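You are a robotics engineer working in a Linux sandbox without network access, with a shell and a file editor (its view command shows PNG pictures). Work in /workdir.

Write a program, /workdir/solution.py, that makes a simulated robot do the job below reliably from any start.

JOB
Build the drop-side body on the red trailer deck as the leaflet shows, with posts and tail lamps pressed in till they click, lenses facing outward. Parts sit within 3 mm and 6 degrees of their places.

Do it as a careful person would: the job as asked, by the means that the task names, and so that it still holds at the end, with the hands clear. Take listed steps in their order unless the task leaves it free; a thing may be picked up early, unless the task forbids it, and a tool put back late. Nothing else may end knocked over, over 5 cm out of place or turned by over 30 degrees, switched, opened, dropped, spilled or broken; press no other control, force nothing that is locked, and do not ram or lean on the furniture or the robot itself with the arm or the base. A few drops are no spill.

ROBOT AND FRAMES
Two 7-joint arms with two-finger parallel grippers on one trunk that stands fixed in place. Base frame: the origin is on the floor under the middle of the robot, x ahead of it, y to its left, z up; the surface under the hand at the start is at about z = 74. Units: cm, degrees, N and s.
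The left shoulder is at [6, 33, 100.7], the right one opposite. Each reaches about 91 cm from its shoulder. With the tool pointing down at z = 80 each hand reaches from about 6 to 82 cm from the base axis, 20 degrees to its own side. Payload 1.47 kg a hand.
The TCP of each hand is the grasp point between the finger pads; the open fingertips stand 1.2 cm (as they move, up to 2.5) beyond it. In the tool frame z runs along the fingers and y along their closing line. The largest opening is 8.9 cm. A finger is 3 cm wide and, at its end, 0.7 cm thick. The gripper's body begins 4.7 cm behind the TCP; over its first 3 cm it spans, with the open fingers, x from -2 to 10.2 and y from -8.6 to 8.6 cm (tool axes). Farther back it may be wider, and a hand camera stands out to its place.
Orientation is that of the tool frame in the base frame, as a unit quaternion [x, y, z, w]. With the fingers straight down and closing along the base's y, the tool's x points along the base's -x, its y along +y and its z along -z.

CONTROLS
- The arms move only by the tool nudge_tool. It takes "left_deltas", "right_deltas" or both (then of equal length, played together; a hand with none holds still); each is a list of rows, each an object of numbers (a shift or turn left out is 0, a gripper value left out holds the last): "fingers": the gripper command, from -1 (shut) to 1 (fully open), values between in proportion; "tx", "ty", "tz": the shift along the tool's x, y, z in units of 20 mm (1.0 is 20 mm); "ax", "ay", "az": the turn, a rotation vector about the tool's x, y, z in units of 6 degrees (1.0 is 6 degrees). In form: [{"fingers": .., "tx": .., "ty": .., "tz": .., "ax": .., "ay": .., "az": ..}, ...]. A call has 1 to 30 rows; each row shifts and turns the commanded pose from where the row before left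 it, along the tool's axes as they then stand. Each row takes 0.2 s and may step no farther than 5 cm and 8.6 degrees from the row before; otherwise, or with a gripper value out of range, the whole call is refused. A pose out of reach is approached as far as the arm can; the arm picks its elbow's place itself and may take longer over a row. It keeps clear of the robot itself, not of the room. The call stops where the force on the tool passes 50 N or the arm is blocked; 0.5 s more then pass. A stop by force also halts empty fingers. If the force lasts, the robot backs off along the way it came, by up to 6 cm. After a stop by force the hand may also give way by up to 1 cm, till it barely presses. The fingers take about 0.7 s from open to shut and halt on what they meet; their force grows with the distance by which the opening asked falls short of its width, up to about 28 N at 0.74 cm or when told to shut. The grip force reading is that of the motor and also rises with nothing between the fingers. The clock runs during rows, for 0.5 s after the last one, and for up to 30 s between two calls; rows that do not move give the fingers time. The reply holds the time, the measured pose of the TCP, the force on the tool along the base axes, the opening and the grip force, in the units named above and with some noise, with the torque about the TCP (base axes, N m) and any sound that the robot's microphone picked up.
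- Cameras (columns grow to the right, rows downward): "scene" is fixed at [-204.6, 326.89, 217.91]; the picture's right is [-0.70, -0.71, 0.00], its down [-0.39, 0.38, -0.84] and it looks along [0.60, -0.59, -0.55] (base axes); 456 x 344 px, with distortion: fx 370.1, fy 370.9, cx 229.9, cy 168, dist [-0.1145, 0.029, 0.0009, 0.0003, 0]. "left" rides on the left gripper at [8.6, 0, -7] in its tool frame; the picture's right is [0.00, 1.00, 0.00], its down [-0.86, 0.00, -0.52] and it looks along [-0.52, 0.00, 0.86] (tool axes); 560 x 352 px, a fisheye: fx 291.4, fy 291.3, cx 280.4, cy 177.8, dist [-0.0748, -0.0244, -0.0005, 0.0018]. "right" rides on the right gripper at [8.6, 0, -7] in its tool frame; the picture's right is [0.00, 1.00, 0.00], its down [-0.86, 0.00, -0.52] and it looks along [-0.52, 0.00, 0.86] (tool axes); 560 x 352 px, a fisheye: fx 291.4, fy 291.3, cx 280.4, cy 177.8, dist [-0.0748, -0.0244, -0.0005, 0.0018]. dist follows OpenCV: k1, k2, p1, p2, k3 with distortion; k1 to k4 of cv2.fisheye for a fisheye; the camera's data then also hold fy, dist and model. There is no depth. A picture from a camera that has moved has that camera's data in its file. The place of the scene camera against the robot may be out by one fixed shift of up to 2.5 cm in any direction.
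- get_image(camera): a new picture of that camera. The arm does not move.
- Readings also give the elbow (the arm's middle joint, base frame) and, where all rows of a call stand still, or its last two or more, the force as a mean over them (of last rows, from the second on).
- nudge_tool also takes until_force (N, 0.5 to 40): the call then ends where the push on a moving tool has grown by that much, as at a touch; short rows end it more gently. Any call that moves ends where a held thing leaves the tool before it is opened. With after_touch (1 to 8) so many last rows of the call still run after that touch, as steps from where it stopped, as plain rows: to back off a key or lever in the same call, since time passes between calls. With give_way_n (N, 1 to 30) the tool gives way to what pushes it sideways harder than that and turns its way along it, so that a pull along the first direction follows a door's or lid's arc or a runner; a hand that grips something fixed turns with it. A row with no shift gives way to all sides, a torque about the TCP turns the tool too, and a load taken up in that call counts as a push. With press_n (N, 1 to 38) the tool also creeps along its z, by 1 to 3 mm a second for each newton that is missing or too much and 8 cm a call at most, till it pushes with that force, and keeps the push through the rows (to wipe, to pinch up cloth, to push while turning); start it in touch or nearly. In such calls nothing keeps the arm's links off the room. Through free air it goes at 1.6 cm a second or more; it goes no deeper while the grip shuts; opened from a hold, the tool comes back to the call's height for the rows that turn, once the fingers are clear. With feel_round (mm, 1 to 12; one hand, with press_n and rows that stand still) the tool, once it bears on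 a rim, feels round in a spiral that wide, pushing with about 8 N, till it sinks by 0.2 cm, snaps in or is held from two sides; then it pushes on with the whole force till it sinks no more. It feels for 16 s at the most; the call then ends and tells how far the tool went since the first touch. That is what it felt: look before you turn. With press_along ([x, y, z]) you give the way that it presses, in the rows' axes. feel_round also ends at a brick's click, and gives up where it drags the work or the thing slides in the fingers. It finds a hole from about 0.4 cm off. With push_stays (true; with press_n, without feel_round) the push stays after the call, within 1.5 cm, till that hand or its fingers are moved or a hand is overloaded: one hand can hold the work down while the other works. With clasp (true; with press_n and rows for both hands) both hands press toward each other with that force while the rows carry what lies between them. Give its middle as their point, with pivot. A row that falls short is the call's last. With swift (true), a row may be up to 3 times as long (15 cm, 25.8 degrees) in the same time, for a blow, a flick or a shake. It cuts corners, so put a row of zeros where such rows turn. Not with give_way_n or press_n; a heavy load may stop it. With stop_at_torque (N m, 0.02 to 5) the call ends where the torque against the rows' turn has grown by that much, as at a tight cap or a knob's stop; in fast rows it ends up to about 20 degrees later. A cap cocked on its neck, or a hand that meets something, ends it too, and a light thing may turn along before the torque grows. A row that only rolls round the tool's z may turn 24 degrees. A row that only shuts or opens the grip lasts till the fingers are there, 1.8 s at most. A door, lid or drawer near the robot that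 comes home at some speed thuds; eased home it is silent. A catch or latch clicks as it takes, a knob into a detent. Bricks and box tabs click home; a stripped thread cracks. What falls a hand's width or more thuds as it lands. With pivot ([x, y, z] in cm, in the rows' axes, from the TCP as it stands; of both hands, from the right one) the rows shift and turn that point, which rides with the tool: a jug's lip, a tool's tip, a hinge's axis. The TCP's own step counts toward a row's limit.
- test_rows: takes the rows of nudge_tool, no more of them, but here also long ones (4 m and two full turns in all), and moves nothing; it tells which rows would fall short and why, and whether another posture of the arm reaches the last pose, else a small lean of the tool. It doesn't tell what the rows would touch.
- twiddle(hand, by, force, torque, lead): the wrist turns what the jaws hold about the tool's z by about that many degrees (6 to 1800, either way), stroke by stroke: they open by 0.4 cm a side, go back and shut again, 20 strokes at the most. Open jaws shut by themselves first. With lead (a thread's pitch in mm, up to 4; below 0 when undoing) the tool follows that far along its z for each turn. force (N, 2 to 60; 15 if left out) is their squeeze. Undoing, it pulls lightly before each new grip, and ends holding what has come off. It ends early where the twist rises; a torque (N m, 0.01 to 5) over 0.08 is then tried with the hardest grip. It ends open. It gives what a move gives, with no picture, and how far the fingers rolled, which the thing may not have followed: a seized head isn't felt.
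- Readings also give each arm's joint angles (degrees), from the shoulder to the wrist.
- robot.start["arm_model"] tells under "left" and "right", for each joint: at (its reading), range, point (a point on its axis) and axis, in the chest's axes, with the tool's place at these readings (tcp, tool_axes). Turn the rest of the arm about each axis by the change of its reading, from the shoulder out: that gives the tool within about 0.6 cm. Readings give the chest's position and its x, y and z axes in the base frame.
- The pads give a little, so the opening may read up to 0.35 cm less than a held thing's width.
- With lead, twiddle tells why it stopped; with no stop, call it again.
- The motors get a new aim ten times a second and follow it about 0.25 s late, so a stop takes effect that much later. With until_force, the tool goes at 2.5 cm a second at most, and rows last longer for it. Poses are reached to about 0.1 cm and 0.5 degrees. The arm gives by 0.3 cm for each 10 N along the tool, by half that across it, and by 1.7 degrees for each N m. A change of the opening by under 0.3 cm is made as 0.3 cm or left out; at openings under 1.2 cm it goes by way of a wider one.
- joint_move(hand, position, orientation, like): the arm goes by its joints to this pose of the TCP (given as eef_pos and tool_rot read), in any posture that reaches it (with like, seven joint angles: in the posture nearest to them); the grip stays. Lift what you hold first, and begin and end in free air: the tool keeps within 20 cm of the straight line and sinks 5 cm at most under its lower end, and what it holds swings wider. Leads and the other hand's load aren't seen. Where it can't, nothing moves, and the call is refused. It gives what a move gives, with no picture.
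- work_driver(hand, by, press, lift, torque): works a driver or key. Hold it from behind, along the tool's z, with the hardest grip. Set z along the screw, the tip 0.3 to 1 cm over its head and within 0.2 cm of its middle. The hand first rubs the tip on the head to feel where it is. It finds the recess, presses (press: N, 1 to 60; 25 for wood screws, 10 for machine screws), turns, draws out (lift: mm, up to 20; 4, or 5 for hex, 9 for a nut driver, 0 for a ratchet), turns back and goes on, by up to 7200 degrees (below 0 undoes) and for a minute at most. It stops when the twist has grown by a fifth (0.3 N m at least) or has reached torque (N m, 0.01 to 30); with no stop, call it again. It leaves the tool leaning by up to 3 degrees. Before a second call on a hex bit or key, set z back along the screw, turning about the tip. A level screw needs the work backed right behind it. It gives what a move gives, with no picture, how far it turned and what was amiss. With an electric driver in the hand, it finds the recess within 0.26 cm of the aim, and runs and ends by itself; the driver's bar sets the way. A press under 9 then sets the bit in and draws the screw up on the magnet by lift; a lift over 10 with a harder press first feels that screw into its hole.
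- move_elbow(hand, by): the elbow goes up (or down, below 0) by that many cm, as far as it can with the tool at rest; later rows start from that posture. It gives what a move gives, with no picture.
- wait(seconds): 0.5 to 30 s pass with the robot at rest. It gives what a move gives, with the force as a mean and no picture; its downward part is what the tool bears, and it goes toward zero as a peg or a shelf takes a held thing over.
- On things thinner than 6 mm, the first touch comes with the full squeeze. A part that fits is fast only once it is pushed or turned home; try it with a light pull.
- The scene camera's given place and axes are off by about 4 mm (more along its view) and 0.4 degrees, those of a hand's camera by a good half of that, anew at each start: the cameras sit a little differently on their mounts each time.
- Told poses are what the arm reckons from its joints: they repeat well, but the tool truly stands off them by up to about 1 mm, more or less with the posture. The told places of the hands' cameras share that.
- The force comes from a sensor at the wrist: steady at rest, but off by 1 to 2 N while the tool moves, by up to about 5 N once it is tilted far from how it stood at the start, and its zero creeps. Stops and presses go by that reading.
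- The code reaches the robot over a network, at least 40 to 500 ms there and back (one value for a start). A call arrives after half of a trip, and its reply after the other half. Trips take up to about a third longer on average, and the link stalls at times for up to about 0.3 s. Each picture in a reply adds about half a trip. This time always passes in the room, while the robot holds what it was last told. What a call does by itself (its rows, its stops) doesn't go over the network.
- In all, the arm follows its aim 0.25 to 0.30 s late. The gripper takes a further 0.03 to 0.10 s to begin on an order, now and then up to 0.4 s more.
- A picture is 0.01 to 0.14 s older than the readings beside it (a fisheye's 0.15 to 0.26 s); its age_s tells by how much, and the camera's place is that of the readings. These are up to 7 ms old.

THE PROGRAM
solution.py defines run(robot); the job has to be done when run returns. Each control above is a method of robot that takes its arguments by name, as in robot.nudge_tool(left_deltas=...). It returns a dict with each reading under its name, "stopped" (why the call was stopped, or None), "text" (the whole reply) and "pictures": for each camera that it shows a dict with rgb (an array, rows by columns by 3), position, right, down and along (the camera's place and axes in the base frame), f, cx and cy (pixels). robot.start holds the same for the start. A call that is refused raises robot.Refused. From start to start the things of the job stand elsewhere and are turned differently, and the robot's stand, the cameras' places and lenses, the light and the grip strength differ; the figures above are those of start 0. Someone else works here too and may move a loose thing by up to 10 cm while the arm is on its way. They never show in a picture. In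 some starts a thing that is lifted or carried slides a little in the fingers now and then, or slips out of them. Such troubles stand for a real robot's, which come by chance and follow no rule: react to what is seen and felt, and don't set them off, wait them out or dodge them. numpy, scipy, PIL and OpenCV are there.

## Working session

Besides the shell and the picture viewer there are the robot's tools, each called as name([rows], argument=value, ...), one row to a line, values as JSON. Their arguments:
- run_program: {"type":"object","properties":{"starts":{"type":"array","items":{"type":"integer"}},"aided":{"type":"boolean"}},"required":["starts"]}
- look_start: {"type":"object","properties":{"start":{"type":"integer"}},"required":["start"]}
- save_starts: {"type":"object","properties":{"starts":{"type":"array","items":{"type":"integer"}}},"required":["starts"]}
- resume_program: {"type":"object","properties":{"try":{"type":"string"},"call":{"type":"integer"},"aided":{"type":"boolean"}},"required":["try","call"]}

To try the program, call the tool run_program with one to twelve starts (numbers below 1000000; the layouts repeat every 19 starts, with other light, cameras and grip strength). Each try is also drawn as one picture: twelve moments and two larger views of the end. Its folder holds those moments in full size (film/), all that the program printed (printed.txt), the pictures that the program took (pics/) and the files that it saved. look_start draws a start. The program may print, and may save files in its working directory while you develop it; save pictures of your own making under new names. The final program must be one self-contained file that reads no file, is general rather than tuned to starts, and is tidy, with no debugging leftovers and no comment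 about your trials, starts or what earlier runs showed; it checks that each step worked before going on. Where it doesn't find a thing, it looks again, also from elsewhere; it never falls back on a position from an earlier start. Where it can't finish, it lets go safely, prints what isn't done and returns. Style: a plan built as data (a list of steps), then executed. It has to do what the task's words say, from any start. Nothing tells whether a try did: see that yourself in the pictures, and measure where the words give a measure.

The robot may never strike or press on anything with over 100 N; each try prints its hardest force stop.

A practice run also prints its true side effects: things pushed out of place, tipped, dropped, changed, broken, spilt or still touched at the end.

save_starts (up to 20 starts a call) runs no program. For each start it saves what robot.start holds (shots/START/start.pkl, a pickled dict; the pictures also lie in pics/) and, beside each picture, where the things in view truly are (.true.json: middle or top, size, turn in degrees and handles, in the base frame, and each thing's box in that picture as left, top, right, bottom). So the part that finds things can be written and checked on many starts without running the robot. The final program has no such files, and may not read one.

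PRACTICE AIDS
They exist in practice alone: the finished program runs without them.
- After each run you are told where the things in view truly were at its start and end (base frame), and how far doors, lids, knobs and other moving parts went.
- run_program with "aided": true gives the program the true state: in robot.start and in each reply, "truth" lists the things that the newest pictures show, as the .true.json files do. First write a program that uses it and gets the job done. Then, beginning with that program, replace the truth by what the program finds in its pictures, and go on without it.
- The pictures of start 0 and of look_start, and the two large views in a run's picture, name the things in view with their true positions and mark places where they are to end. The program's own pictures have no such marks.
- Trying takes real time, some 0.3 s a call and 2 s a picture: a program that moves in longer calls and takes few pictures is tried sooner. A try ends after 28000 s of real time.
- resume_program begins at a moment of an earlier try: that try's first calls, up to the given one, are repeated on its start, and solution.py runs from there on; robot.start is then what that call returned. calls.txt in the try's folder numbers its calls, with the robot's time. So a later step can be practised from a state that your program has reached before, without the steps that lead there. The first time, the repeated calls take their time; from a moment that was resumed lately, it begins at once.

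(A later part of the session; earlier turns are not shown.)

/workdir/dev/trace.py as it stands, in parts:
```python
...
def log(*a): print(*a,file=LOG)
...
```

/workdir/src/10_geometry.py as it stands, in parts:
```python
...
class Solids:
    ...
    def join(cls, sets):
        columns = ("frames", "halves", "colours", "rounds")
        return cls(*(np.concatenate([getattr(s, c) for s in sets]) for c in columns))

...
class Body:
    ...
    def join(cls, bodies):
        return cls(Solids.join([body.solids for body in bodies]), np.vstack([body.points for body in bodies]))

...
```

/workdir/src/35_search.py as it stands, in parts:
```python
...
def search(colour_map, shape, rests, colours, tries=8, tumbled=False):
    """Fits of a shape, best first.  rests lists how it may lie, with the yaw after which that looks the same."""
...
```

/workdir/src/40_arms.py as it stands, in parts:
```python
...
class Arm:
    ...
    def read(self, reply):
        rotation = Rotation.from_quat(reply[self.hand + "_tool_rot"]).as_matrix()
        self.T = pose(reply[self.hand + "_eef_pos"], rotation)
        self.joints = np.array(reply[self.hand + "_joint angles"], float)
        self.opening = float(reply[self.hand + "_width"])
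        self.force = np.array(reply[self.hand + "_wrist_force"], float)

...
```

```bash
cd /workdir && cat src/60_routes.py src/62_travel.py; cat dev/trace.py; cat dev/resume.txt; cat dev/ed.py
```

```text
# ---------------------------------------------------------------- the way of a part to its seat

PASS_COST, REST_COST, DRAG_COST, FAILURE_COST = 20.0, 25.0, 5.0, 15.0
HARD, DEAREST = 25.0, 200.0
MIDDLE = np.array([46.0, 0.0])


@dataclass(eq=False)
class Move:
    """One act of one arm: "take", "offer", "rest", "drag", "sweep" or "seat", with the part at the given pose."""
    act: str
    arm: Arm
    grip: Grip
    place: np.ndarray
    seat: np.ndarray = None


def hover(tool):
    """The pose from which a hand looks before it goes in."""
    return shift(-2, 0, 3) @ tool @ shift(z=-5)


def threshold(tool):
    """The pose from which a hand goes straight in."""
    return tool @ shift(z=-3)


def strains(arm, tools, lift=3.0):
    """How hard it is for the arm to come to each of these poses and to rise from it."""
    tools = np.array(tools).reshape(-1, 4, 4)
    from_berth = [np.linalg.norm((tools @ shift(z=z) - arm.partner.berth)[:, :2, 3], axis=1) for z in (0, -WRIST)]
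    costs, usable = np.full(len(tools), np.inf), (tools[:, 2, 2] < 0.1) & (np.minimum(*from_berth) > 18)
    tools = tools[usable]
    stages = np.stack([tools, hover(tools), shift(z=lift) @ tools])
    camera_low = np.maximum(0, -tools[:, 2, 0])
    costs[usable] = arm.kinematics.solve(stages)[1].reshape(3, -1).max(axis=0) + 6 * camera_low
    return costs


def has_room(grip, place, room):
    """Whether a hand can come to this grip on a part at this place."""
    tool = place @ grip.tool
    hand = hand_body(grip.opening)
    return not any(body.touches(room) for body in (grip.body.at(place), hand.at(threshold(tool)), hand.at(hover(tool))))


class Router:
    """Searches for the cheapest moves that bring a part to one of the seats.

    A part goes there in one hand if it can; else it is passed to the other hand or laid down and taken anew.
    """

    def __init__(self, bench, part, seats, shunned=()):
        self.bench, self.part, self.seats, self.shunned = bench, part, seats, shunned
        self.grips, self.room = part.kind.grips, bench.room(without=[part])
        self.verdicts = {}

    def route(self):
        """The cost and the moves; no moves if there is no way."""
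        queue, order, reached = [], itertools.count(), set()

        def extend(route, cost, options):
            for extra, moves in options:
                if cost + extra < DEAREST:
                    heapq.heappush(queue, (cost + extra, next(order), route, moves))

        arm = self.part.parent
        if isinstance(arm, Arm):
            extend([], 0.0, self.onward(arm, arm.grip, FAILURE_COST * len(self.shunned)))
        else:
            extend([], 0.0, self.takes(self.part.T))
        while queue:
            cost, _, route, moves = heapq.heappop(queue)
            first, last = moves[0], moves[-1]
            state = (last.arm, last.grip.hold) if last.act == "take" else id(last.place)
            if state in reached or not self.is_free(last):
                continue
            if first.place is None:
                extend(route, cost, self.meetings(*moves))
            elif last.act == "seat":
                return cost, route + moves
            else:
                reached.add(state)
                extend(route + moves, cost, self.onward(last.arm, last.grip) if last.act == "take" else self.takes(last.place))
        return np.inf, []

    def is_free(self, move):
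        if move not in self.verdicts:
            self.verdicts[move] = has_room(move.grip, move.place, self.room)
        return self.verdicts[move]

    def toll(self, grip):
        """What a grip costs for having failed before."""
        return FAILURE_COST * self.shunned.count(grip)

    def takes(self, place):
        return [(strain + grip.cost + self.toll(grip), [Move("take", arm, grip, place)]) for arm in self.bench.arms
                for grip, strain in zip(self.grips, strains(arm, [place @ grip.tool for grip in self.grips]))]

    @cached_property
    def seatings(self):
        """For each arm and hold: the ways to seat the part, with their costs."""
        seatings = defaultdict(list)
        for arm, seat in itertools.product(self.bench.arms, self.seats):
            place = self.bench.deck.T @ seat
            tools = place @ np.array([grip.tool for grip in self.grips])
            lean = np.degrees(np.arccos(np.clip(-tools[:, 2, 2], -1, 1)))
            for grip, cost in zip(self.grips, strains(arm, tools, self.part.kind.entry + 2) + (lean / 12) ** 2):
                if cost < DEAREST:
                    seatings[arm, grip.hold].append((cost + self.toll(grip), Move("seat", arm, grip, place, seat)))
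        return seatings

    def best_seating(self, arm, grip):
        """The cheapest way to seat the part from this grip: a list of one or none."""
        options = sorted(self.seatings[arm, grip.hold], key=lambda option: option[0])
        return list(itertools.islice((option for option in options if self.is_free(option[1])), 1))

    def onward(self, arm, grip, doubt=0.0):
        """What can follow once this arm holds the part by this grip.  Doubt makes passing it on dearer."""
        options = [(cost, [move]) for cost, move in self.best_seating(arm, grip)]
        options += [(PASS_COST + doubt + cost + other.cost, [Move("offer", arm, grip, None), Move("take", arm.partner, other, None), move])
                    for other in self.grips if np.linalg.norm((grip.tool - other.tool)[:3] @ (0, 0, -WRIST, 1)) > 22
                    for cost, move in self.best_seating(arm.partner, other)]
        return options + self.rests(arm, grip, self.rest_places)

    def rests(self, arm, grip, places):
        moves = [Move("rest", arm, twin, place) for twin in self.grips if twin.hold == grip.hold for place in places]
        costs = REST_COST + strains(arm, [move.place @ move.grip.tool for move in moves])
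        return [(cost, [move]) for move, cost in zip(moves, costs) if cost < DEAREST]

    def meetings(self, offer, take, seating):
        """These moves at the best place where both hands can hold the part, with the cost: a list of one or none."""
        if not (has_room_beside(offer.grip, take.grip) and has_room_beside(take.grip, offer.grip)):
            return []
        left, right = (carry(move.grip.tool, (0, 0, -WRIST)) for move in sorted((offer, take), key=lambda move: move.arm.hand))
        middle, across = (offer.grip.tool[:3, 3] + take.grip.tool[:3, 3]) / 2, unit(left - right)
        ahead = unit(np.cross(across, (left + right) / 2 - middle + offer.grip.tool[:3, 0]))
        upright = inverse(pose(middle, np.c_[ahead, across, np.cross(ahead, across)]))
        places = np.array([shift(x, 0, z) @ turn(y=-roll) @ upright
                           for x in (42, 50, 58) for z in (86, 92, 98, 104) for roll in (0, 25, 50)])
        costs = sum(strains(move.arm, places @ move.grip.tool) for move in (offer, take)) / 2 + 0.2 * (places[:, 2, 3] - 86)
        both = Body.join([self.part.kind.shape.body] + [offer.grip.body, take.grip.body])
        for i in np.argsort(costs):
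            if costs[i] < DEAREST and not both.at(places[i]).touches(self.room, 3.0):
                return [(costs[i], [replace(offer, place=places[i]), replace(take, place=places[i]), seating])]
        return []

    @cached_property
    def free_spots(self):
        """Spots of the table or of the deck's planks that have room for the part."""
        spots = [np.array([x, y, TABLE_Z]) for x in range(36, 67, 5) for y in range(-30, 31, 5)]
        spots += [carry(self.bench.deck.T, (x, 0, 0)) for x in (-8, 0, 8)]
        ring = np.array([(r * np.cos(a), r * np.sin(a), z) for r in np.arange(0, self.part.kind.shape.radius + 3.5)
                         for a in spaced(np.pi, 0.25) for z in (0.5, 3.0)])
        spots.sort(key=lambda spot: np.linalg.norm(spot[:2] - MIDDLE))
        return list(itertools.islice((spot for spot in spots if not self.room.solids.meet(spot + ring, 0.3)), 2))

    @cached_property
    def rest_places(self):
        """Poses in which the part could be laid down."""
        return [shift(*spot[:2]) @ turn(z=yaw) @ rest for spot in self.free_spots
                for rest, period in self.part.kind.lying(spot[2] + 0.04) for yaw in range(0, period, 30)]


def has_room_beside(grip, other):
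    """Whether a hand can come to one grip of a part while the other hand has the other grip."""
    hand = hand_body(grip.opening)
    return not any(body.touches(other.body) for body in (grip.body, hand.at(threshold(grip.tool)), hand.at(grip.tool @ shift(z=-7))))


def drag_corner(by):
    """A holder is pulled aside first and then nearer, and pushed back the other way round."""
    return by * ((1, 0, 0) if by[0] > 0 else (0, 1, 0))


def drags(bench, holder, shifts):
    """For each of these shifts by which a hand can drag the holder: the move."""
    around, nearby = bench.room(without=bench.family(holder)), bench.room(without=[holder])
    body, grips = bench.shape_of(holder).body, holder.kind.grips
    takes = [(strain + grip.cost, Move("drag", arm, grip, holder.T)) for arm in bench.arms
             for grip, strain in zip(grips, strains(arm, [holder.T @ grip.tool for grip in grips])) if strain < DEAREST]
    takes = [move for _, move in sorted(takes, key=lambda option: option[0]) if has_room(move.grip, move.place, nearby)]
    for by in shifts:
        corner = drag_corner(by)
        way = (by, (by + corner) / 2, corner, corner / 2)
        if not any(body.at(moved(holder.T, stage + 0.7 * UP)).touches(around, 0.4) for stage in way):
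            ends = (replace(take, place=moved(take.place, by)) for take in takes)
            yield from itertools.islice((move for move in ends if has_room(move.grip, move.place, around)
                                         and strains(move.arm, move.place @ move.grip.tool)[0] < DEAREST), 1)


def open_ground(part, room):
    """The shifts that take a loose part away from what hems it in, best first."""
    points = carry(part.T, part.kind.shape.body.points) + 0.4 * UP
    solids = room.solids.subset(room.solids.gaps(part.centre[None])[:, 0] < part.kind.shape.radius + 16)
    tightest, worths = min(0.0, solids.gaps(points).min()) - 0.1, []
    for length, bearing in itertools.product((3, 5, 8), range(0, 360, 15)):
        by = carry(turn(z=bearing), (length, 0, 0))
        if not any(solids.meet(points + share * by, tightest) for share in (0.15, 0.3, 0.5, 0.75, 1)):
            centre = part.centre + by + 0.4 * UP
            floor = centre[2] - solids.cast(centre, -UP[None])[0][0]
            higher = solids.subset(solids.bounds()[1][:, 2] > floor + 0.5)
            landed = points + by + (floor - points[:, 2].min()) * UP
            clearance = min(higher.gaps(landed + rise * UP).min(initial=6.0) for rise in (0, 2, 4))
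            remote = max(0.0, np.linalg.norm(centre[:2] - MIDDLE) - 15)
            worths.append((clearance - 0.2 * length - 0.2 * remote, by))
    return [by for _, by in sorted(worths, key=lambda option: -option[0])]


def plan_sweep(bench, part):
    """A move that pulls a part for which there is no grip into the open, with the shut fingers pressed on it."""
    shape, room = part.kind.shape, bench.room(without=[part])
    tops = carry(part.T, shape.face_points)[shape.face_normals @ part.T[2, :3] > 0.4]
    tops = tops[np.argsort(-tops[:, 2])]
    tops = tops[np.unique(np.rint((tops - part.centre)[:, :2] / (0.6 + shape.radius / 5)), axis=0, return_index=True)[1]]
    tips = [tip for top in tops for yaw in range(0, 180, 30) for tip in
            pinches(inverse(part.T) @ pose(top) @ turn(z=yaw), 0.0, -0.2, (0, -25, 25, -45, 45),
                    cost=3 * np.linalg.norm((top - part.centre)[:2]), play=0.0)]
    options = [(strain + tip.cost, Move("sweep", arm, tip, part.T)) for arm in bench.arms
               for tip, strain in zip(tips, strains(arm, [part.T @ tip.tool for tip in tips])) if strain < DEAREST]
    moves = (move for _, move in sorted(options, key=lambda option: option[0]) if has_room(move.grip, move.place, room))
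    for by, move in itertools.product(open_ground(part, room)[:12], itertools.islice(moves, 12)):
        end = moved(part.T, by)
        if (all(has_room(move.grip, between(part.T, end, share), room) for share in (0.5, 1))
                and strains(move.arm, end @ move.grip.tool)[0] < DEAREST):
            return [replace(move, place=end)]
    return []


def plan_set_down(bench, arm):
    """A move that rids the hand of its load on a free spot: in one of the part's rests, or else just as it hangs."""
    part, router = arm.load, Router(bench, arm.load, [])
    foot = np.r_[part.centre[:2], carry(part.T, part.kind.shape.face_points)[:, 2].min()]
    hanging = [pose(spot) @ turn(z=yaw) @ pose(-foot) @ part.T for spot in router.free_spots for yaw in range(0, 360, 30)]
    for places in (router.rest_places, hanging):
        for _, moves in sorted(router.rests(arm, arm.grip, places), key=lambda option: option[0]):
            if router.is_free(moves[0]):
                return moves
    return []


def plan_moves(bench, part, seats, shunned=()):
    """The next moves for a part: its route to a seat or, where that is hard, a drag of the comb that eases it."""
    cost, moves = Router(bench, part, seats, shunned).route()
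    comb = bench.comb
    if cost > HARD if part.parent is comb else not moves and not isinstance(part.parent, Arm):
        shifts = sorted((np.array([x, y, 0.0]) for x in range(0, -13, -2) for y in range(-12, 13, 2)), key=np.linalg.norm)
        home = comb.T
        for drag in drags(bench, comb, shifts[1:]):
            toll = DRAG_COST + 4 * distance(home, drag.place)
            if cost - toll < (HARD / 3 if part.parent is comb else DEAREST):
                break
            comb.put(drag.place, None)
            eased = Router(bench, part, seats, shunned).route()[0] + toll
            comb.put(home, None)
            cost, moves = min((cost, moves), (eased, [drag]), key=lambda option: option[0])
    return moves


# ---------------------------------------------------------------- getting about

TRUNK = Shape.of([block(ANY, (-20, 14), 24, (60, 150))], 4.0).body


def straight(A, B):
    count = 1 + int(max(distance(A, B) / 2.5, angle_between(A, B) / 12))
    return [between(A, B, (i + 1) / count) for i in range(count)]


class Pilot:
    """Takes a hand from place to place without touching anything."""

    def __init__(self, bench):
        self.bench = bench

    def room_for(self, arm):
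        return Body.join([self.bench.room(without=[arm.load]), hand_body(round(arm.partner.opening, 1)).at(arm.partner.T)])

    @staticmethod
    def aloft(arm, T, height, pull):
        """The pose T, raised till all that the hand bears is at this height, and drawn in to within easy reach."""
        T = moved(T, UP * max(0.0, height - arm.body.at(T).points[:, 2].min()))
        inward = np.array([44 - T[0, 3], 22 * arm.side - T[1, 3], 0])
        poses = [moved(T, unit(inward) * min(by, np.linalg.norm(inward))) for by in pull + np.arange(0, 40, 2)]
        joints, strain = arm.kinematics.solve(poses)
        best = int(np.argmin(np.maximum(strain, 15)))
        return poses[best], joints[best], np.isfinite(strain[best])

    def ways(self, arm, target):
        """Pairs of poses over the hand and over its target, between which the arm can swing clear of everything."""
        room, body = self.room_for(arm), arm.body
        with_trunk = Body.join([room, TRUNK])
        for pull, rise in sorted(itertools.product((0, 8, 16, 28), (3, 8, 15)), key=sum):
            (first, here, _), (last, there, reached) = (self.aloft(arm, T, self.bench.top() + rise, pull) for T in (arm.aim, target))
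            if abs(here - arm.joints).max() > 60:
                here = arm.joints
            swing = arm.kinematics.forward(np.linspace(here, there, 3 + int(abs(there - here).max() / 8)))[0]
            leaving = itertools.dropwhile(lambda T: body.at(T).touches(room), [arm.aim] + straight(arm.aim, first))
            if reached and not (any(body.at(T).touches(with_trunk, 1.5) for T in swing[1:])
                                or any(body.at(T).touches(room) for T in [*leaving, *straight(target, last)])):
                yield first, last

    def travel(self, arm, target):
        """Brings the hand to the target, which lies in free air."""
        near = distance(arm.aim, target) < 12 and angle_between(arm.aim, target) < 20
        if not near or any(arm.body.at(T).touches(self.room_for(arm)) for T in straight(arm.aim, target)):
            for first, last in self.ways(arm, target):
                if distance(arm.aim, first) > 0.5:
                    arm.slide(first, pace=2.5)
                if arm.swing(last):
                    break
            else:
                raise Trouble("there is no clear way for the %s hand" % arm.hand)
        for _ in range(2):
            before = arm.aim
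            there = distance(before, target) < 0.05 and angle_between(before, target) < 0.3
            if not there and not arm.slide(target, until_force=7):
                arm.slide(before, pace=2.0)
                raise Trouble("the %s hand met something on its way" % arm.hand)

    def park(self, arm):
        if distance(arm.T, arm.berth) > 1:
            self.travel(arm, arm.berth)


import pickle, time, traceback, os
np.set_printoptions(precision=2,suppress=True,linewidth=190)
LOG=open('log.txt','w',buffering=1); T0=time.time(); COUNT={'call':0,'pic':0}; CTX={}
def log(*a): print(*a,file=LOG)
def f2(v): return '['+' '.join('%.2f'%x for x in v)+']'
def wrap(cls,name,before=None,after=None):
    raw=cls.__dict__[name] if isinstance(cls,type) else globals()[name]; old=raw.__func__ if isinstance(raw,staticmethod) else raw
    def new(*a,**k):
        c=before(*a,**k) if before else None
        r=old(*a,**k)
        if after: after(r,c,*a,**k)
        return r
    if isinstance(cls,type): setattr(cls,name,staticmethod(new) if isinstance(raw,staticmethod) else new)
    else: globals()[name]=new
def _call(self,control,**arguments):
    COUNT['call']+=1
    try: reply=control(**arguments)
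    except self.robot.Refused as e: log('   REFUSED',self.hand,str(e)[:200]); raise
    CTX['reply']=reply
    try: _oldcall(self,lambda **k:reply)
    except Trouble: state(self,'DROP',self.T); raise
_oldcall=Arm._call; Arm._call=_call
def brief(t): return (t or '').replace('the force on the tool changed by as much as was asked; the commanded pose now lies on the row\'s line, as far along as the tool got','UF').replace(' hand)',')').replace('the commanded pose','cp')[:230]
def state(a,tag,goal):
    r=CTX.get('reply',{}); log('   #%d t%.0f'%(COUNT['call'],r.get('clock',0)),a.hand[0],tag,f2(a.T[:3,3]),'e',f2(a.T[:3,3]-goal[:3,3]),'%.1f'%angle_between(a.T,goal),'F',np.round(a.force,0),'w%.2f'%a.opening,brief(a.stopped),r.get('heard') or '')
wrap(Arm,'slide',lambda a,*t,**k:a.aim,lambda r,c,a,*t,**k:state(a,'slide'+''.join(' %s%s'%(n[0],v) for n,v in k.items() if n in('until_force','press_n')),t[-1] if t else c))
wrap(Arm,'swing',None,lambda r,c,a,t:state(a,'swing' if r else 'SWINGFAIL',t))
wrap(Arm,'set_fingers',None,lambda r,c,a,o:state(a,'fing%.1f'%o,a.aim))
def _look(r,c,a):
    COUNT['call']+=1; COUNT['pic']+=1; r.name='%03d'%COUNT['pic']; d=dict(r.__dict__); d['image']=r.image.astype(np.float16); b=CTX.get('bench')
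    if b: d['things']=[(t.kind.name,t.T,type(t.parent).__name__) for t in b.things if not t.lost]; d['truth']=CTX.get('truth'); d['grip']=a.grip and a.grip.tool; d['partner']=(a.partner.T,a.partner.opening)
    pickle.dump(d,open('v_%s.pkl'%r.name,'wb')); log('   #%d look'%COUNT['call'],a.hand[0],r.name)
wrap(Arm,'look',None,_look)
class Spy:
    def __init__(s,r): s.r=r
    def __getattr__(s,k): return getattr(s.r,k)
    def get_image(s,**k):
        r=s.r.get_image(**k); CTX['truth']=r.get('truth'); return r
wrap(Scout,'refit',None,lambda f,c,s,view,thing,freedom,pivot,*a,**k:None if k or len(a)>1 else log('  fit',thing.kind.name,f2(six_of(inverse(thing.T@pivot)@f.T@pivot)),'%.2f %.0f'%(f.support,f.amount)))
wrap(None,'search',None,lambda f,c,cm,shape,rests,colours,*a,**k:log('  search',' '.join('%.2f'%x.merit for x in f[:3]),np.round(carry(f[0].T,shape.centre),1)) if f and not a else None)
wrap(Scout,'refit_load',lambda s,v,a:a.load.T@a.grip.tool,lambda r,c,s,v,a:log('  fit load',f2(six_of(inverse(c)@a.load.T@a.grip.tool)),'0.00 0'))
wrap(Scout,'misfit',None,lambda r,c,*a:log('  misfit %.2f %.1f'%r))
wrap(Scout,'find_again',lambda s,t:log('  FIND AGAIN',t.kind.name))
def _snap(tag):
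    b=CTX['bench']; idx={id(t):i for i,t in enumerate(b.things)}
    pickle.dump(dict(things=[(t.kind.name,t.local,t.parent.hand if isinstance(t.parent,Arm) else idx.get(id(t.parent)),None if t.seat is None else [(i,j) for i,st in enumerate(PLAN) for j,s in enumerate(st.seats) if s is t.seat][0]) for t in b.things],clutter=b.clutter,
        arms=[(a.mount,a.aim,a.balance,None if a.grip is None else a.load.kind.grips.index(a.grip),a.told_mount) for a in b.arms],start=CTX['start'],dragged=CTX['builder'].dragged,extra=[(t.lost,t.socket and (idx[id(t.socket[0])],t.socket[1])) for t in b.things]),open('s_%04d.pkl'%COUNT['call'],'wb'))
for _n in('take','offer','rest','drag','sweep','seat'):
    wrap(Builder,_n,(lambda n:lambda s,p,m:log('%s %s %s lean %.0f at %s real %.0f'%(n.upper(),p.kind.name,m.arm.hand,np.degrees(np.arccos(np.clip(-(m.place@m.grip.tool)[2,2],-1,1))),f2(m.place[:3,3]),time.time()-T0)))(_n))
wrap(Builder,'next_moves',lambda s,*a:(_snap(''),log('== resume at',COUNT['call'])))
wrap(Scout,'find_again',lambda s,*a:(_snap(''),log('== resume at',COUNT['call'])))
wrap(Builder,'insert',None,lambda r,c,arm,goal,*a:log('  inserted',r,f2(arm.T[:3,3]-goal[:3,3])))
_oldinit=Trouble.__init__
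def _tinit(self,*a): log('  TROUBLE',*a); _oldinit(self,*a)
Trouble.__init__=_tinit
def _init(r,c,s,robot):
    CTX['bench']=s.bench; CTX['builder']=s
wrap(Builder,'__init__',None,_init)
KINDS={k.name:k for k in (DECK,COMB,POST_BLOCK,BOW_RACK,POLE_REST,LEAFLET,TOOLBOX,LAMP,EXTINGUISHER,LAMP_BLOCK,POST,BOW,POLE,SIDE_PANEL,TAILGATE,HEADBOARD)}
_run=run
def run(robot):
    if 'arm_model' in robot.start and robot.start['clock']<0.01:
        CTX['start']={k:({h:{q:(x[::64,::64] if q=='rgb' else x) for q,x in p.items()} for h,p in v.items()} if k=='pictures' else v) for k,v in robot.start.items()}
    else:
        d=pickle.load(open(open('/workdir/dev/resume.txt').read().strip(),'rb')); CTX['start']=d['start']; now=robot.start; real=robot
        class Rb:
            start=d['start']
            def __getattr__(s,k): return getattr(real,k)
        robot=Rb()
        def restore(self,views):
            b=self.bench; b.clutter=d['clutter']; b.things=[Thing(KINDS[n],l) for n,l,_,_ in d['things']]; b.deck=b.things[0]; CTX['builder'].dragged=d['dragged']
            for t,(_,_,p,seat) in zip(b.things,d['things']):
                t.parent=None if p is None else b.arms[HANDS.index(p)] if isinstance(p,str) else b.things[p]; t.seat=None if seat is None else PLAN[seat[0]].seats[seat[1]]
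                if isinstance(p,str): t.parent.load=t
            for t,(lost,so) in zip(b.things,d['extra']): t.lost=lost; t.socket=so and (b.things[so[0]],so[1])
            for a,(m,aim,bal,g,tm) in zip(b.arms,d['arms']):
                a.read(now); a.mount,a.aim,a.balance,a.told_mount=m,aim,bal,tm; a.grip=None if g is None else a.load.kind.grips[g]
            COUNT['call']=int(open('/workdir/dev/resume.txt').read().strip()[-8:-4])
        Scout.survey=restore
    try: _run(Spy(robot))
    except Exception: log(traceback.format_exc()); print(traceback.format_exc()[-600:])
    import resource; log('END real %.0f cpu %.0f mem %d'%(time.time()-T0,time.process_time(),resource.getrusage(resource.RUSAGE_SELF).ru_maxrss/1024))

if os.path.exists('/workdir/dev/drop.txt'):
    import random
    DROP=eval(open('/workdir/dev/drop.txt').read()); RND=random.Random()
    def _let_fall(arm,why):
        log('FORCED DROP',arm.load.kind.name,why,f2(arm.load.centre)); arm.load.fallen=getattr(arm.load,'fallen',0)+1
        arm._play([{'fingers':float(min(1,2*(arm.opening+1.0)/WIDE_OPEN-1))},{'tz':0.}]); part=arm.load; arm.load=arm.grip=None; part.lose(); raise Trouble('forced drop')
    _swing=Arm.swing
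    def swing(arm,target):
        part=arm.load
        if part is not None and not getattr(part,'fallen',0) and RND.random()<DROP.get(part.kind.name,0):
            q=arm.kinematics.solve(target)[0][0]; s=RND.random()*1.15-.15
            if s>0: _swing(arm,arm.kinematics.forward((arm.joints+s*(q-arm.joints))[None])[0][0])
            _let_fall(arm,'swing %.2f'%s)
        return _swing(arm,target)
    Arm.swing=swing
    _take=Builder.take
    def take(s,part,move):
        _take(s,part,move)
        if not getattr(part,'fallen',0) and part.socket and RND.random()<DROP.get(part.kind.name,0)*.3: _let_fall(move.arm,'lift')
    Builder.take=take
    _carry=Builder.carry_out
    def carry_out(s,step):
        while True:
            try: return _carry(s,step)
            except Impasse as e:
                log('GIVE UP',e); s.stand_back()
                loose=[t for t in s.bench.things if t.kind is step.kind and t.seat is None]; t=max(loose,key=lambda t:(t.lost,t.parent is None))
                if t.lost: t.put(shift(0,300,0),None)
                t.seat=s.open_seats(step)[0]
                for o in s.bench.things: o.lost=False
    Builder.carry_out=carry_out
def _found(r,c,s,t):
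    s.pilot; tr=[x for x in CTX.get('truth') or [] if t.kind.name.split()[-1] in x['name']]
    x=min(tr,key=lambda x:np.linalg.norm(x['centre']-t.centre)) if tr else None
    log('  FOUND',f2(t.centre),'up',f2(t.T[2,:3]),type(t.parent).__name__,'truth',x and (f2(x['centre']-t.centre),x['tilt']))
wrap(Scout,'find_again',None,_found)
if os.path.exists('/workdir/dev/limit.txt'):
    LEFT=[int(open('/workdir/dev/limit.txt').read())]
    def _count(r,c,*a):
        LEFT[0]-=1
        if LEFT[0]<=0: raise Impasse('dev limit')
    wrap(Builder,'fit_part',None,_count)
def _tru(t):
    tr=[x for x in CTX.get('truth') or [] if t.kind.name.split()[-1] in x['name']]
    x=min(tr,key=lambda x:np.linalg.norm(x['centre']-t.centre)) if tr else None
    return '' if x is None else 'truth-belief %s'%f2((x['centre']-t.centre)@t.T[:3,:3])
wrap(Scout,'confirm_from_side',lambda s,a:(a.load,a.load.T,a.load.centre),lambda r,c,s,a:log('  SIDE',f2((c[0].centre-c[2])@c[1][:3,:3]),'%.1f'%angle_between(c[1],c[0].T),_tru(c[0])))
/workdir/runs/023_start30/s_0346.pkl
def sub(p,*pairs):
    p='/workdir/'+p; s=open(p).read()
    for a,b in pairs:
        assert a in s,a
        s=s.replace(a,b)
    open(p,'w').write(s)
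def between_marks(p,a,b,new):
    p='/workdir/'+p; s=open(p).read(); i=s.index(a); j=s.index(b,i) if b else len(s)
    open(p,'w').write(s[:i]+new+s[j:])
```

```bash
cd /workdir && cat dev/y44.py; cat dev/y43.py; cat dev/y42.py; cat dev/lg.sh; ls runs | awk -F_ '{print $1}' | uniq -c | tail -15; grep -c "fing0.0" runs/027*/log.txt
```

```text
import glob,re,numpy as np,collections
R=collections.defaultdict(list)
for run in sorted(glob.glob('/workdir/runs/02[3-7]_*')):
    L=open(run+'/log.txt').read().split('\n'); kind=None
    for i,l in enumerate(L):
        m=re.match(r'([A-Z]{4,}) (.*?) (left|right) lean (\d+)',l)
        if m: kind=m[2] if m[1]=='SEAT' else None; first=True
        if kind and l.startswith('  fit load'): sz=float(re.search(r'\[(.*?)\]',l)[1].split()[2])
        if kind and first and 'slide u5' in l:
            first=False; h=float(re.search(r' e \[(.*?)\]',l)[1].split()[2])-.6+sz
            feel=' p8 ' in L[i+1]; h2=None; verdict=''
            if feel: h2=h+float(re.search(r' e \[(.*?)\]',L[i+1])[1].split()[2]); verdict='S' if 'snap' in L[i+1] else 'F' if 'stopped' in L[i+1] else 'n'
            R[kind].append((h,h2,verdict))
for k in ('tail lamp','post','fire extinguisher','toolbox'):
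    print(k,' '.join('%.2f'%h+('' if h2 is None else '>%.1f%s'%(h2,v)) for h,h2,v in sorted(R[k],key=lambda r:r[0])))
import glob,re,numpy as np,collections
tot=collections.Counter()
for run in sorted(glob.glob('/workdir/runs/02[1-7]_*')):
    L=open(run+'/log.txt').read().split('\n'); cur=''; prev=''
    for i,l in enumerate(L):
        m=re.match(r'([A-Z]{4,}) (.*?) (left|right) lean (\d+)',l)
        if m: prev=cur; cur='%s %s %s%s'%(m[1][:4],m[2][-6:],m[3][0],m[4])
        if l.startswith('  fit load'):
            s=[float(x) for x in re.search(r'\[(.*?)\]',l)[1].split()]; tot[cur.split()[1]]+=1
            if np.linalg.norm(s[:3])>.2 or abs(s[4])>2.5:
                o=''
                for x in L[i+1:i+22]:
                    if re.match(r'[A-Z]{4,} ',x) or 'fit load' in x: break
                    if 'inserted' in x: o+=x[10:]
                    if 'snap' in x: o+=' snap'
                    if ' p8 ' in x: o+=' feel'
                    if 'SIDE' in x or 'misfit' in x or 'TROUBLE' in x: o+=x[1:32]
                print(run[14:].replace('_start','/'),cur,'<',prev.split()[-1],'x%.2f z%.2f a%.1f'%(s[0],s[2],s[4]),o)
print(tot)
from lib2 import *
ims=[]
for run,n in (('027_start42',18),('027_start49',18),('027_start42',28)):
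    v=ldv(f'/workdir/runs/{run}/v_{n:03d}.pkl'); nme,T,p=[t for t in v.things if t[2]=='Arm'][0]; k=KINDS[nme]; g=v.grip; o=others_in(v,T); best=None
    for slope in (-60,-20,0,20,60):
      for drop in (0,.35,.7,1.1):
        pv=g@turn(y=slope); f=fit_shape(k.shape,T@pv@shift(z=drop)@inverse(pv),SINKING,[(v,o)],(6,3,2),pv); s=six_of(inverse(T@g)@f.T@g)
        ca=colour_agreement(k.shape,f.T,[(v,o)])[0]
        if f.support>.4 or drop==0 and slope==0: print(run,n,slope,drop,s,'%.2f %.0f col %.2f'%(f.support,f.amount,ca))
        sc=f.support-.3*np.linalg.norm(s[:3])
        if best is None or sc>best[0]: best=(sc,f.T)
    c=carry(T,k.shape.centre)
    ims+=[show(v,(c,150,110),4,g=.55,marks=edge_marks(v,k.shape,X,o)) for X in (T,best[1])]
tile(ims,2)
#!/bin/bash
# lg.sh run from to : log without plain travel lines
sed -n "${2:-1},${3:-99999}p" /workdir/runs/$1*/log.txt | grep -v -E "^   #[0-9]+ t[0-9]+ [lr] (swing|slide|slide u7) \[[^]]*\] e \[[^]]*\] [0-9.]+ F \[[^]]*\] w[0-9.]+ *$" | grep -v -E "resume at|fing[1-9]" | sed -E 's/; cp is now the measured one//; s/stopped in row [0-9]+ \((left|right)\)://; s/ t[0-9]+ / /; s/  +/ /g'
      1 013
      1 014
      1 015
      1 016
      1 017
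      1 018
      4 019
      4 020
      1 021
      1 022
      6 023
      1 024
      1 025
      8 026
     12 027
runs/027_start38/log.txt:24
runs/027_start40/log.txt:24
runs/027_start41/log.txt:0
runs/027_start42/log.txt:6
runs/027_start43/log.txt:26
runs/027_start44/log.txt:27
runs/027_start46/log.txt:23
runs/027_start47/log.txt:26
runs/027_start48/log.txt:26
runs/027_start49/log.txt:3
runs/027_start50/log.txt:28
runs/027_start55/log.txt:25
```

```bash
cd /workdir && python - <<'E'
import glob,re
for f in sorted(glob.glob('runs/02[0-9]_*/log.txt')):
    L=open(f).read().split('\n'); cur=None
    for i,l in enumerate(L):
        if re.match(r'^[A-Z]+ ',l): cur=l
        if 'inserted True' in l and cur and ('lamp' in cur or 'post' in cur):
            seg=L[i+1:i+4]
            if not any('click' in s or 'snap' in s for s in L[i-3:i+3]):
                print(f,cur[:50]); print('\n'.join(x[:170] for x in L[i-4:i+14])); print()
E
```

```text
runs/026_start36/log.txt SEAT tail lamp right lean 15 at [24.88 -27.98 78.5
  fit load [-0.90 0.00 0.73 -0.09 13.64 0.07] 0.00 0
  fit deck [-0.10 0.06 0.04 0.00 -0.01 0.17] 0.87 502
   #89 t214 r slide [25.86 -28.01 84.73] e [0.06 -0.03 0.01] 0.2 F [-1. -0.  0.] w3.40  
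   #90 t217 r slide u5 [25.81 -27.99 83.04] e [0.01 -0.01 1.24] 0.2 F [-0. -0.  1.] w3.40 stopped in row 8 (right): UF 
  inserted True [0.01 -0.01 0.64]
   #91 t220 r slide u26 [25.99 -28.04 82.03] e [0.19 -0.06 0.99] 0.6 F [ 2. -2. -2.] w3.40 stopped in row 14 (right): UF 
   #92 t224 r slide u34 [26.10 -28.05 81.48] e [0.30 -0.07 1.45] 0.3 F [-1. -0.  2.] w3.40 stopped in row 12 (right): UF 
   #93 t225 r fing5.0 [26.11 -28.05 81.48] e [0.31 -0.07 0.00] 0.4 F [-0.  0.  0.] w5.00  
   #94 t227 r slide [26.45 -28.23 88.87] e [0.27 -0.11 -0.01] 0.3 F [-0.  0.  0.] w5.00  
   #95 t228 r fing0.0 [26.45 -28.23 88.85] e [0.00 0.00 -0.02] 0.0 F [0. 0. 0.] w0.00  
   #96 t231 r slide u7 [26.00 -27.97 83.84] e [0.03 0.02 -0.02] 0.2 F [-0.  0.  0.] w0.00  
   #97 t233 r slide u5 [26.11 -27.96 82.88] e [0.14 0.03 1.02] 0.0 F [-0.  0.  1.] w0.00 stopped in row 6 (right): UF 
   #98 t235 r slide u26 [26.35 -27.93 82.64] e [0.38 0.06 1.77] 0.0 F [-0. -0.  2.] w0.00 stopped in row 10 (right): UF snap
   #99 t237 r slide [26.68 -28.06 91.27] e [0.35 0.07 0.01] 0.1 F [-0.  0.  0.] w0.00  
== resume at 99
TAKE fire extinguisher right lean 0 at [40.14 8.63 74.00] real 340
   #100 t239 r fing3.0 [26.67 -28.05 91.24] e [-0.01 0.01 -0.03] 0.1 F [-0.  0.  0.] w2.87  
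   #101 t242 r swing [38.18 8.66 89.60] e [0.04 0.03 0.02] 0.2 F [ 0.  0. -0.] w2.87  

runs/027_start42/log.txt SEAT tail lamp left lean 15 at [57.11 -20.31 78.56
  fit deck [-0.01 -0.05 0.00 0.00 -0.00 -0.15] 0.87 292
  fit load [-0.58 0.00 0.44 0.00 2.32 -0.00] 0.00 0
   #56 t127 l slide [57.10 -20.85 85.11] e [0.01 0.05 0.01] 0.1 F [ 0.  0. -0.] w3.38  
   #57 t130 l slide u5 [57.12 -20.97 83.27] e [0.03 -0.07 1.09] 0.1 F [ 0. -0.  0.] w3.38 stopped in row 10 (left): UF 
  inserted True [0.03 -0.07 0.49]
   #58 t133 l slide u26 [57.22 -21.44 83.08] e [0.13 -0.54 1.81] 1.1 F [-4. -0. 18.] w3.38  
   #59 t137 l slide u34 [57.17 -22.12 81.75] e [-0.05 -0.68 0.67] 1.0 F [ -1. -10.  21.] w3.38  
   #60 t139 l fing5.0 [57.17 -22.08 81.71] e [0.00 0.04 -0.04] 0.0 F [-0.  0.  0.] w5.02  thud
   #61 t141 l slide [55.07 -19.98 87.09] e [-0.03 0.89 -2.50] 2.0 F [ 0.  0. -0.] w5.02  
   #62 t142 l fing0.0 [55.14 -19.96 87.12] e [0.07 0.02 0.03] 0.0 F [ 0.  0. -0.] w0.00  
   #63 t144 l slide u7 [57.21 -19.73 84.17] e [0.10 0.07 0.06] 0.0 F [-0.  0.  0.] w0.00  
   #64 t147 l slide u5 [57.21 -19.74 82.18] e [0.10 0.06 0.07] 0.0 F [-0.  0.  0.] w0.00  
   #65 t150 l slide u26 [57.28 -19.87 81.29] e [0.17 -0.07 1.18] 0.4 F [-5.  4. 13.] w0.00  
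   #66 t154 l slide u34 [57.45 -20.03 81.27] e [0.17 -0.16 1.98] 0.6 F [-13.  12.  35.] w0.00  
   #67 t156 l slide [55.01 -18.52 88.80] e [-0.14 0.16 -3.19] 0.5 F [-0.  0. -1.] w0.00  
   #68 look l 019
  fit deck [0.04 -0.03 0.02 0.01 -0.01 0.20] 0.73 358
  fit tail lamp [0.07 -0.00 -0.07 0.01 0.39 0.10] 0.08 52

runs/027_start49/log.txt SEAT tail lamp left lean 15 at [56.85 -21.86 78.61
  fit deck [0.11 0.02 0.03 0.01 -0.01 -0.16] 0.92 319
  fit load [-0.42 -0.00 0.30 -0.00 1.66 0.00] 0.00 0
   #56 t121 l slide [57.09 -22.26 84.98] e [0.06 0.00 -0.03] 0.1 F [ 0.  1. -0.] w3.40  
   #57 t124 l slide u5 [57.05 -22.29 83.34] e [0.02 -0.03 1.25] 0.2 F [0. 1. 0.] w3.40 stopped in row 9 (left): UF 
  inserted True [0.02 -0.03 0.65]
   #58 t127 l slide u26 [57.19 -22.67 83.21] e [0.16 -0.41 1.88] 1.2 F [-2.  1. 18.] w3.40  
   #59 t130 l slide u34 [57.29 -23.08 81.71] e [0.10 -0.41 0.50] 0.8 F [ 3. -8. 20.] w3.40  
   #60 t132 l fing5.0 [57.28 -23.05 81.67] e [-0.01 0.03 -0.04] 0.0 F [0. 1. 0.] w5.00  
   #61 t134 l slide [54.87 -21.10 87.12] e [-0.13 0.71 -2.42] 2.0 F [ 1.  1. -0.] w5.00  
   #62 t135 l fing0.0 [54.89 -21.10 87.13] e [0.02 0.00 0.01] 0.0 F [1. 1. 0.] w0.00  
   #63 t137 l slide u7 [56.97 -21.30 84.28] e [0.10 -0.03 0.08] 0.0 F [1. 1. 0.] w0.00  
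   #64 t139 l slide u5 [56.92 -21.30 82.23] e [0.05 -0.03 0.03] 0.0 F [ 1.  1. -0.] w0.00  
   #65 t143 l slide u26 [56.98 -21.31 81.39] e [0.11 -0.04 1.19] 0.2 F [-3.  5. 13.] w0.00  
   #66 t146 l slide u34 [57.06 -21.43 81.38] e [0.08 -0.12 1.99] 0.4 F [-12.  15.  35.] w0.00  
   #67 t148 l slide [54.60 -20.15 88.96] e [-0.09 -0.02 -3.10] 0.6 F [ 1.  1. -0.] w0.00  
   #68 look l 019
  fit deck [0.07 0.00 0.05 0.03 -0.02 0.10] 0.79 426
  fit tail lamp [0.08 -0.00 -0.07 0.01 0.44 0.12] 0.08 59
```

```bash
cd /workdir && python - <<'E'
import glob,re,collections
R=collections.defaultdict(list)
for f in sorted(glob.glob('runs/02[3-9]_*/log.txt')):
    L=open(f).read().split('\n'); cur=None
    for i,l in enumerate(L):
        m=re.match(r'([A-Z]{4,}) (.*?) (left|right) lean (\d+) at \[(.*?)\]',l)
        if m: cur=m
        if 'slide u26' in l or 'slide u34' in l:
            r=re.search(r'row (\d+)',l); e=re.search(r' e \[(.*?)\]',l)[1].split(); F=re.search(r'F \[(.*?)\]',l)[1].split()
            R[cur[2]].append(('u34 ' if 'u34' in l else '')+(r[1] if r else 'NOSTOP(%s,%s,%s,%s,F%s)'%(f[5:16],cur[3][0],cur[5][:11],e[2],F[2]))+('' if 'snap' in l else '!'))
for k,v in R.items(): print(k,collections.Counter(v).most_common())
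E
dev/lg.sh 027_start42 | sed -n '/TAKE tail/,$p' | head -60 | cut -c1-200
```

```text
tail lamp [('14', 16), ('13', 6), ('12', 4), ('10', 3), ('NOSTOP(023_start24,r,64.81 -28.1,1.53,F24.)', 1), ('NOSTOP(023_start28,r,33.14 -34.8,0.31,F7.)', 1), ('NOSTOP(023_start28,l,24.80 -27.5,1.47,F23.)', 1), ('NOSTOP(023_start30,l,56.76 -21.9,1.65,F20.)', 1), ('NOSTOP(023_start31,l,64.87 -1.38,1.61,F23.)', 1), ('NOSTOP(023_start31,r,59.04 8.09 ,1.55,F20.)', 1), ('NOSTOP(026_start32,r,66.34 -19.6,1.38,F24.)', 1), ('NOSTOP(026_start34,r,64.38 11.50,1.75,F22.)', 1), ('NOSTOP(026_start35,l,66.39 2.56 ,1.60,F22.)', 1), ('NOSTOP(026_start35,r,59.02 10.67,1.65,F22.)', 1), ('14!', 1), ('u34 12!', 1), ('NOSTOP(027_start42,l,57.11 -20.3,1.81,F18.)!', 1), ('u34 NOSTOP(027_start42,l,57.11 -20.3,0.67,F21.)!', 1), ('NOSTOP(027_start42,l,57.11 -20.3,1.18,F13.)!', 1), ('u34 NOSTOP(027_start42,l,57.11 -20.3,1.98,F35.)!', 1), ('NOSTOP(027_start42,r,57.14 -20.3,1.04,F24.)', 1), ('NOSTOP(027_start43,r,65.09 -17.1,1.55,F24.)', 1), ('NOSTOP(027_start44,r,68.15 -21.9,1.25,F30.)', 1), ('NOSTOP(027_start46,r,67.76 -10.8,1.59,F21.)', 1), ('NOSTOP(027_start46,l,66.47 0.18 ,1.68,F22.)', 1), ('9', 1), ('NOSTOP(027_start49,l,56.85 -21.8,1.88,F18.)!', 1), ('u34 NOSTOP(027_start49,l,56.85 -21.8,0.50,F20.)!', 1), ('NOSTOP(027_start49,l,56.85 -21.8,1.19,F13.)!', 1), ('u34 NOSTOP(027_start49,l,56.85 -21.8,1.99,F35.)!', 1), ('11', 1)]
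post [('14', 21), ('11', 19), ('10', 15), ('13', 14), ('9', 14), ('12', 14), ('8', 10), ('NOSTOP(023_start24,r,60.99 -30.4,1.10,F23.)', 1), ('NOSTOP(023_start28,r,46.78 0.89 ,1.18,F20.)', 1), ('NOSTOP(023_start29,r,51.84 -15.4,1.00,F17.)', 1), ('NOSTOP(023_start30,r,63.95 15.73,1.86,F21.)', 1), ('NOSTOP(023_start31,r,49.29 -13.7,1.03,F20.)', 1), ('NOSTOP(026_start20,r,67.18 -11.8,0.85,F12.)', 1), ('NOSTOP(026_start32,r,46.04 12.55,1.32,F21.)', 1), ('NOSTOP(026_start32,r,49.10 -2.94,1.07,F20.)', 1), ('NOSTOP(026_start32,r,67.97 -15.5,1.36,F18.)', 1), ('NOSTOP(026_start32,r,61.63 15.78,1.80,F23.)', 1), ('NOSTOP(026_start33,r,53.90 0.31 ,1.18,F25.)', 1), ('NOSTOP(026_start33,r,69.92 16.05,1.88,F20.)', 1), ('NOSTOP(027_start38,r,54.45 10.32,1.51,F20.)', 1), ('NOSTOP(027_start38,r,54.51 -5.82,1.22,F21.)', 1), ('NOSTOP(027_start38,r,70.34 -22.1,1.56,F22.)', 1), ('NOSTOP(027_start38,r,70.50 -6.07,1.49,F20.)', 1), ('NOSTOP(027_start38,r,70.67 10.02,1.84,F20.)', 1), ('NOSTOP(027_start44,r,58.35 15.12,1.08,F12.)!', 1), ('u34 NOSTOP(027_start44,r,58.35 15.12,1.12,F28.)', 1), ('NOSTOP(027_start44,r,72.47 -2.43,1.88,F22.)', 1), ('NOSTOP(027_start44,r,74.16 13.42,1.79,F18.)', 1), ('NOSTOP(027_start47,r,46.74 1.03 ,0.75,F21.)', 1), ('NOSTOP(027_start47,r,58.50 -9.70,0.78,F22.)', 1)]
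TAKE tail lamp right lean 0 at [43.10 13.05 74.50] real 137
 #36 look r 015
 fit tail lamp [-0.11 0.12 -0.00 0.00 -0.00 -0.69] 0.68 65
 #38 r fing0.0 [42.38 12.56 76.64] e [-0.00 0.01 0.04] 0.1 F [0. 0. 0.] w3.38 
OFFER tail lamp right lean 49 at [42.00 -0.07 84.23] real 155
 #43 look r 016
 fit load [0.00 0.00 0.01 -0.00 -0.18 -0.01] 0.00 0
TAKE tail lamp left lean 56 at [42.00 -0.07 84.23] real 167
 #46 look l 017
 fit tail lamp [0.06 -0.04 -0.00 0.02 -0.00 0.25] 0.71 52
 fit tail lamp [0.06 -0.04 -0.00 0.02 -0.00 0.25] 0.71 52
 #48 l fing0.0 [41.93 2.24 87.08] e [0.01 0.05 0.01] 0.2 F [0. 0. 0.] w3.38 
SEAT tail lamp left lean 15 at [57.11 -20.31 78.56] real 187
 #55 look l 018
 fit deck [-0.01 -0.05 0.00 0.00 -0.00 -0.15] 0.87 292
 fit load [-0.58 0.00 0.44 0.00 2.32 -0.00] 0.00 0
 #57 l slide u5 [57.12 -20.97 83.27] e [0.03 -0.07 1.09] 0.1 F [ 0. -0. 0.] w3.38 UF 
 inserted True [0.03 -0.07 0.49]
 #58 l slide u26 [57.22 -21.44 83.08] e [0.13 -0.54 1.81] 1.1 F [-4. -0. 18.] w3.38 
 #59 l slide u34 [57.17 -22.12 81.75] e [-0.05 -0.68 0.67] 1.0 F [ -1. -10. 21.] w3.38 
 #62 l fing0.0 [55.14 -19.96 87.12] e [0.07 0.02 0.03] 0.0 F [ 0. 0. -0.] w0.00 
 #64 l slide u5 [57.21 -19.74 82.18] e [0.10 0.06 0.07] 0.0 F [-0. 0. 0.] w0.00 
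 #65 l slide u26 [57.28 -19.87 81.29] e [0.17 -0.07 1.18] 0.4 F [-5. 4. 13.] w0.00 
 #66 l slide u34 [57.45 -20.03 81.27] e [0.17 -0.16 1.98] 0.6 F [-13. 12. 35.] w0.00 
 #68 look l 019
 fit deck [0.04 -0.03 0.02 0.01 -0.01 0.20] 0.73 358
 fit tail lamp [0.07 -0.00 -0.07 0.01 0.39 0.10] 0.08 52
 TROUBLE the tail lamp is not in its place
 FIND AGAIN tail lamp
 #73 look r 020
 #75 look r 021
 #77 look r 022
 search 0.70 0.62 0.60 [ 55.3 -24.8 75.7]
 #80 look r 023
 #83 look r 024
 search 0.60 0.48 0.42 [ 55.3 -24.8 76. ]
 FOUND [55.34 -24.76 76.00] up [0.11 -0.65 -0.75] NoneType truth None
TAKE tail lamp left lean 0 at [48.19 -6.84 74.50] real 385
 #88 look l 025
 fit tail lamp [-0.02 -0.07 -0.00 -0.00 -0.00 -0.37] 0.84 37
 #90 l fing0.0 [49.10 -6.82 76.69] e [0.07 -0.03 0.09] 0.2 F [0. 0. 0.] w3.38 
OFFER tail lamp left lean 43 at [42.00 0.19 84.39] real 402
 #95 look l 026
 fit load [0.00 -0.00 0.01 0.00 -0.13 0.00] 0.00 0
TAKE tail lamp right lean 47 at [42.00 0.19 84.39] real 410
 #98 look r 027
 fit tail lamp [-0.10 -0.01 -0.00 0.01 -0.01 0.18] 0.77 39
 fit tail lamp [-0.10 -0.01 -0.00 0.01 -0.01 0.18] 0.77 39
 #100 r fing0.0 [41.98 -2.52 86.63] e [0.01 -0.08 0.01] 0.3 F [ 1. -0. 0.] w3.38 
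SEAT tail lamp right lean 0 at [57.14 -20.39 78.58] real 428
 REFUSED right it found no way there; nothing moved
 #105 r SWINGFAIL [41.94 -2.50 90.11] e [-15.20 17.84 -1.32] 179.7 F [-0. 0. -0.] w3.38 
 #109 look r 028
 fit deck [-0.02 0.15 -0.05 -0.02 0.03 -0.14] 0.95 331
 fit load [-0.01 0.00 0.00 0.00 0.32 -0.00] 0.00 0
 #111 r slide u5 [57.13 -20.13 82.75] e [0.01 0.08 1.40] 0.1 F [-0. 0. 1.] w3.38 UF 
 #112 r slide p8 [56.98 -20.25 82.07] e [-0.14 -0.04 -0.68] 0.7 F [-2. 8. 6.] w3.38 
 inserted True [-0.14 -0.04 0.12]
 #113 r slide u26 [57.01 -20.25 81.11] e [0.03 0.00 1.04] 0.3 F [-9. 4. 24.] w3.38 snap
SWEEP tail lamp right lean 0 at [48.27 -20.58 76.22] real 481
```

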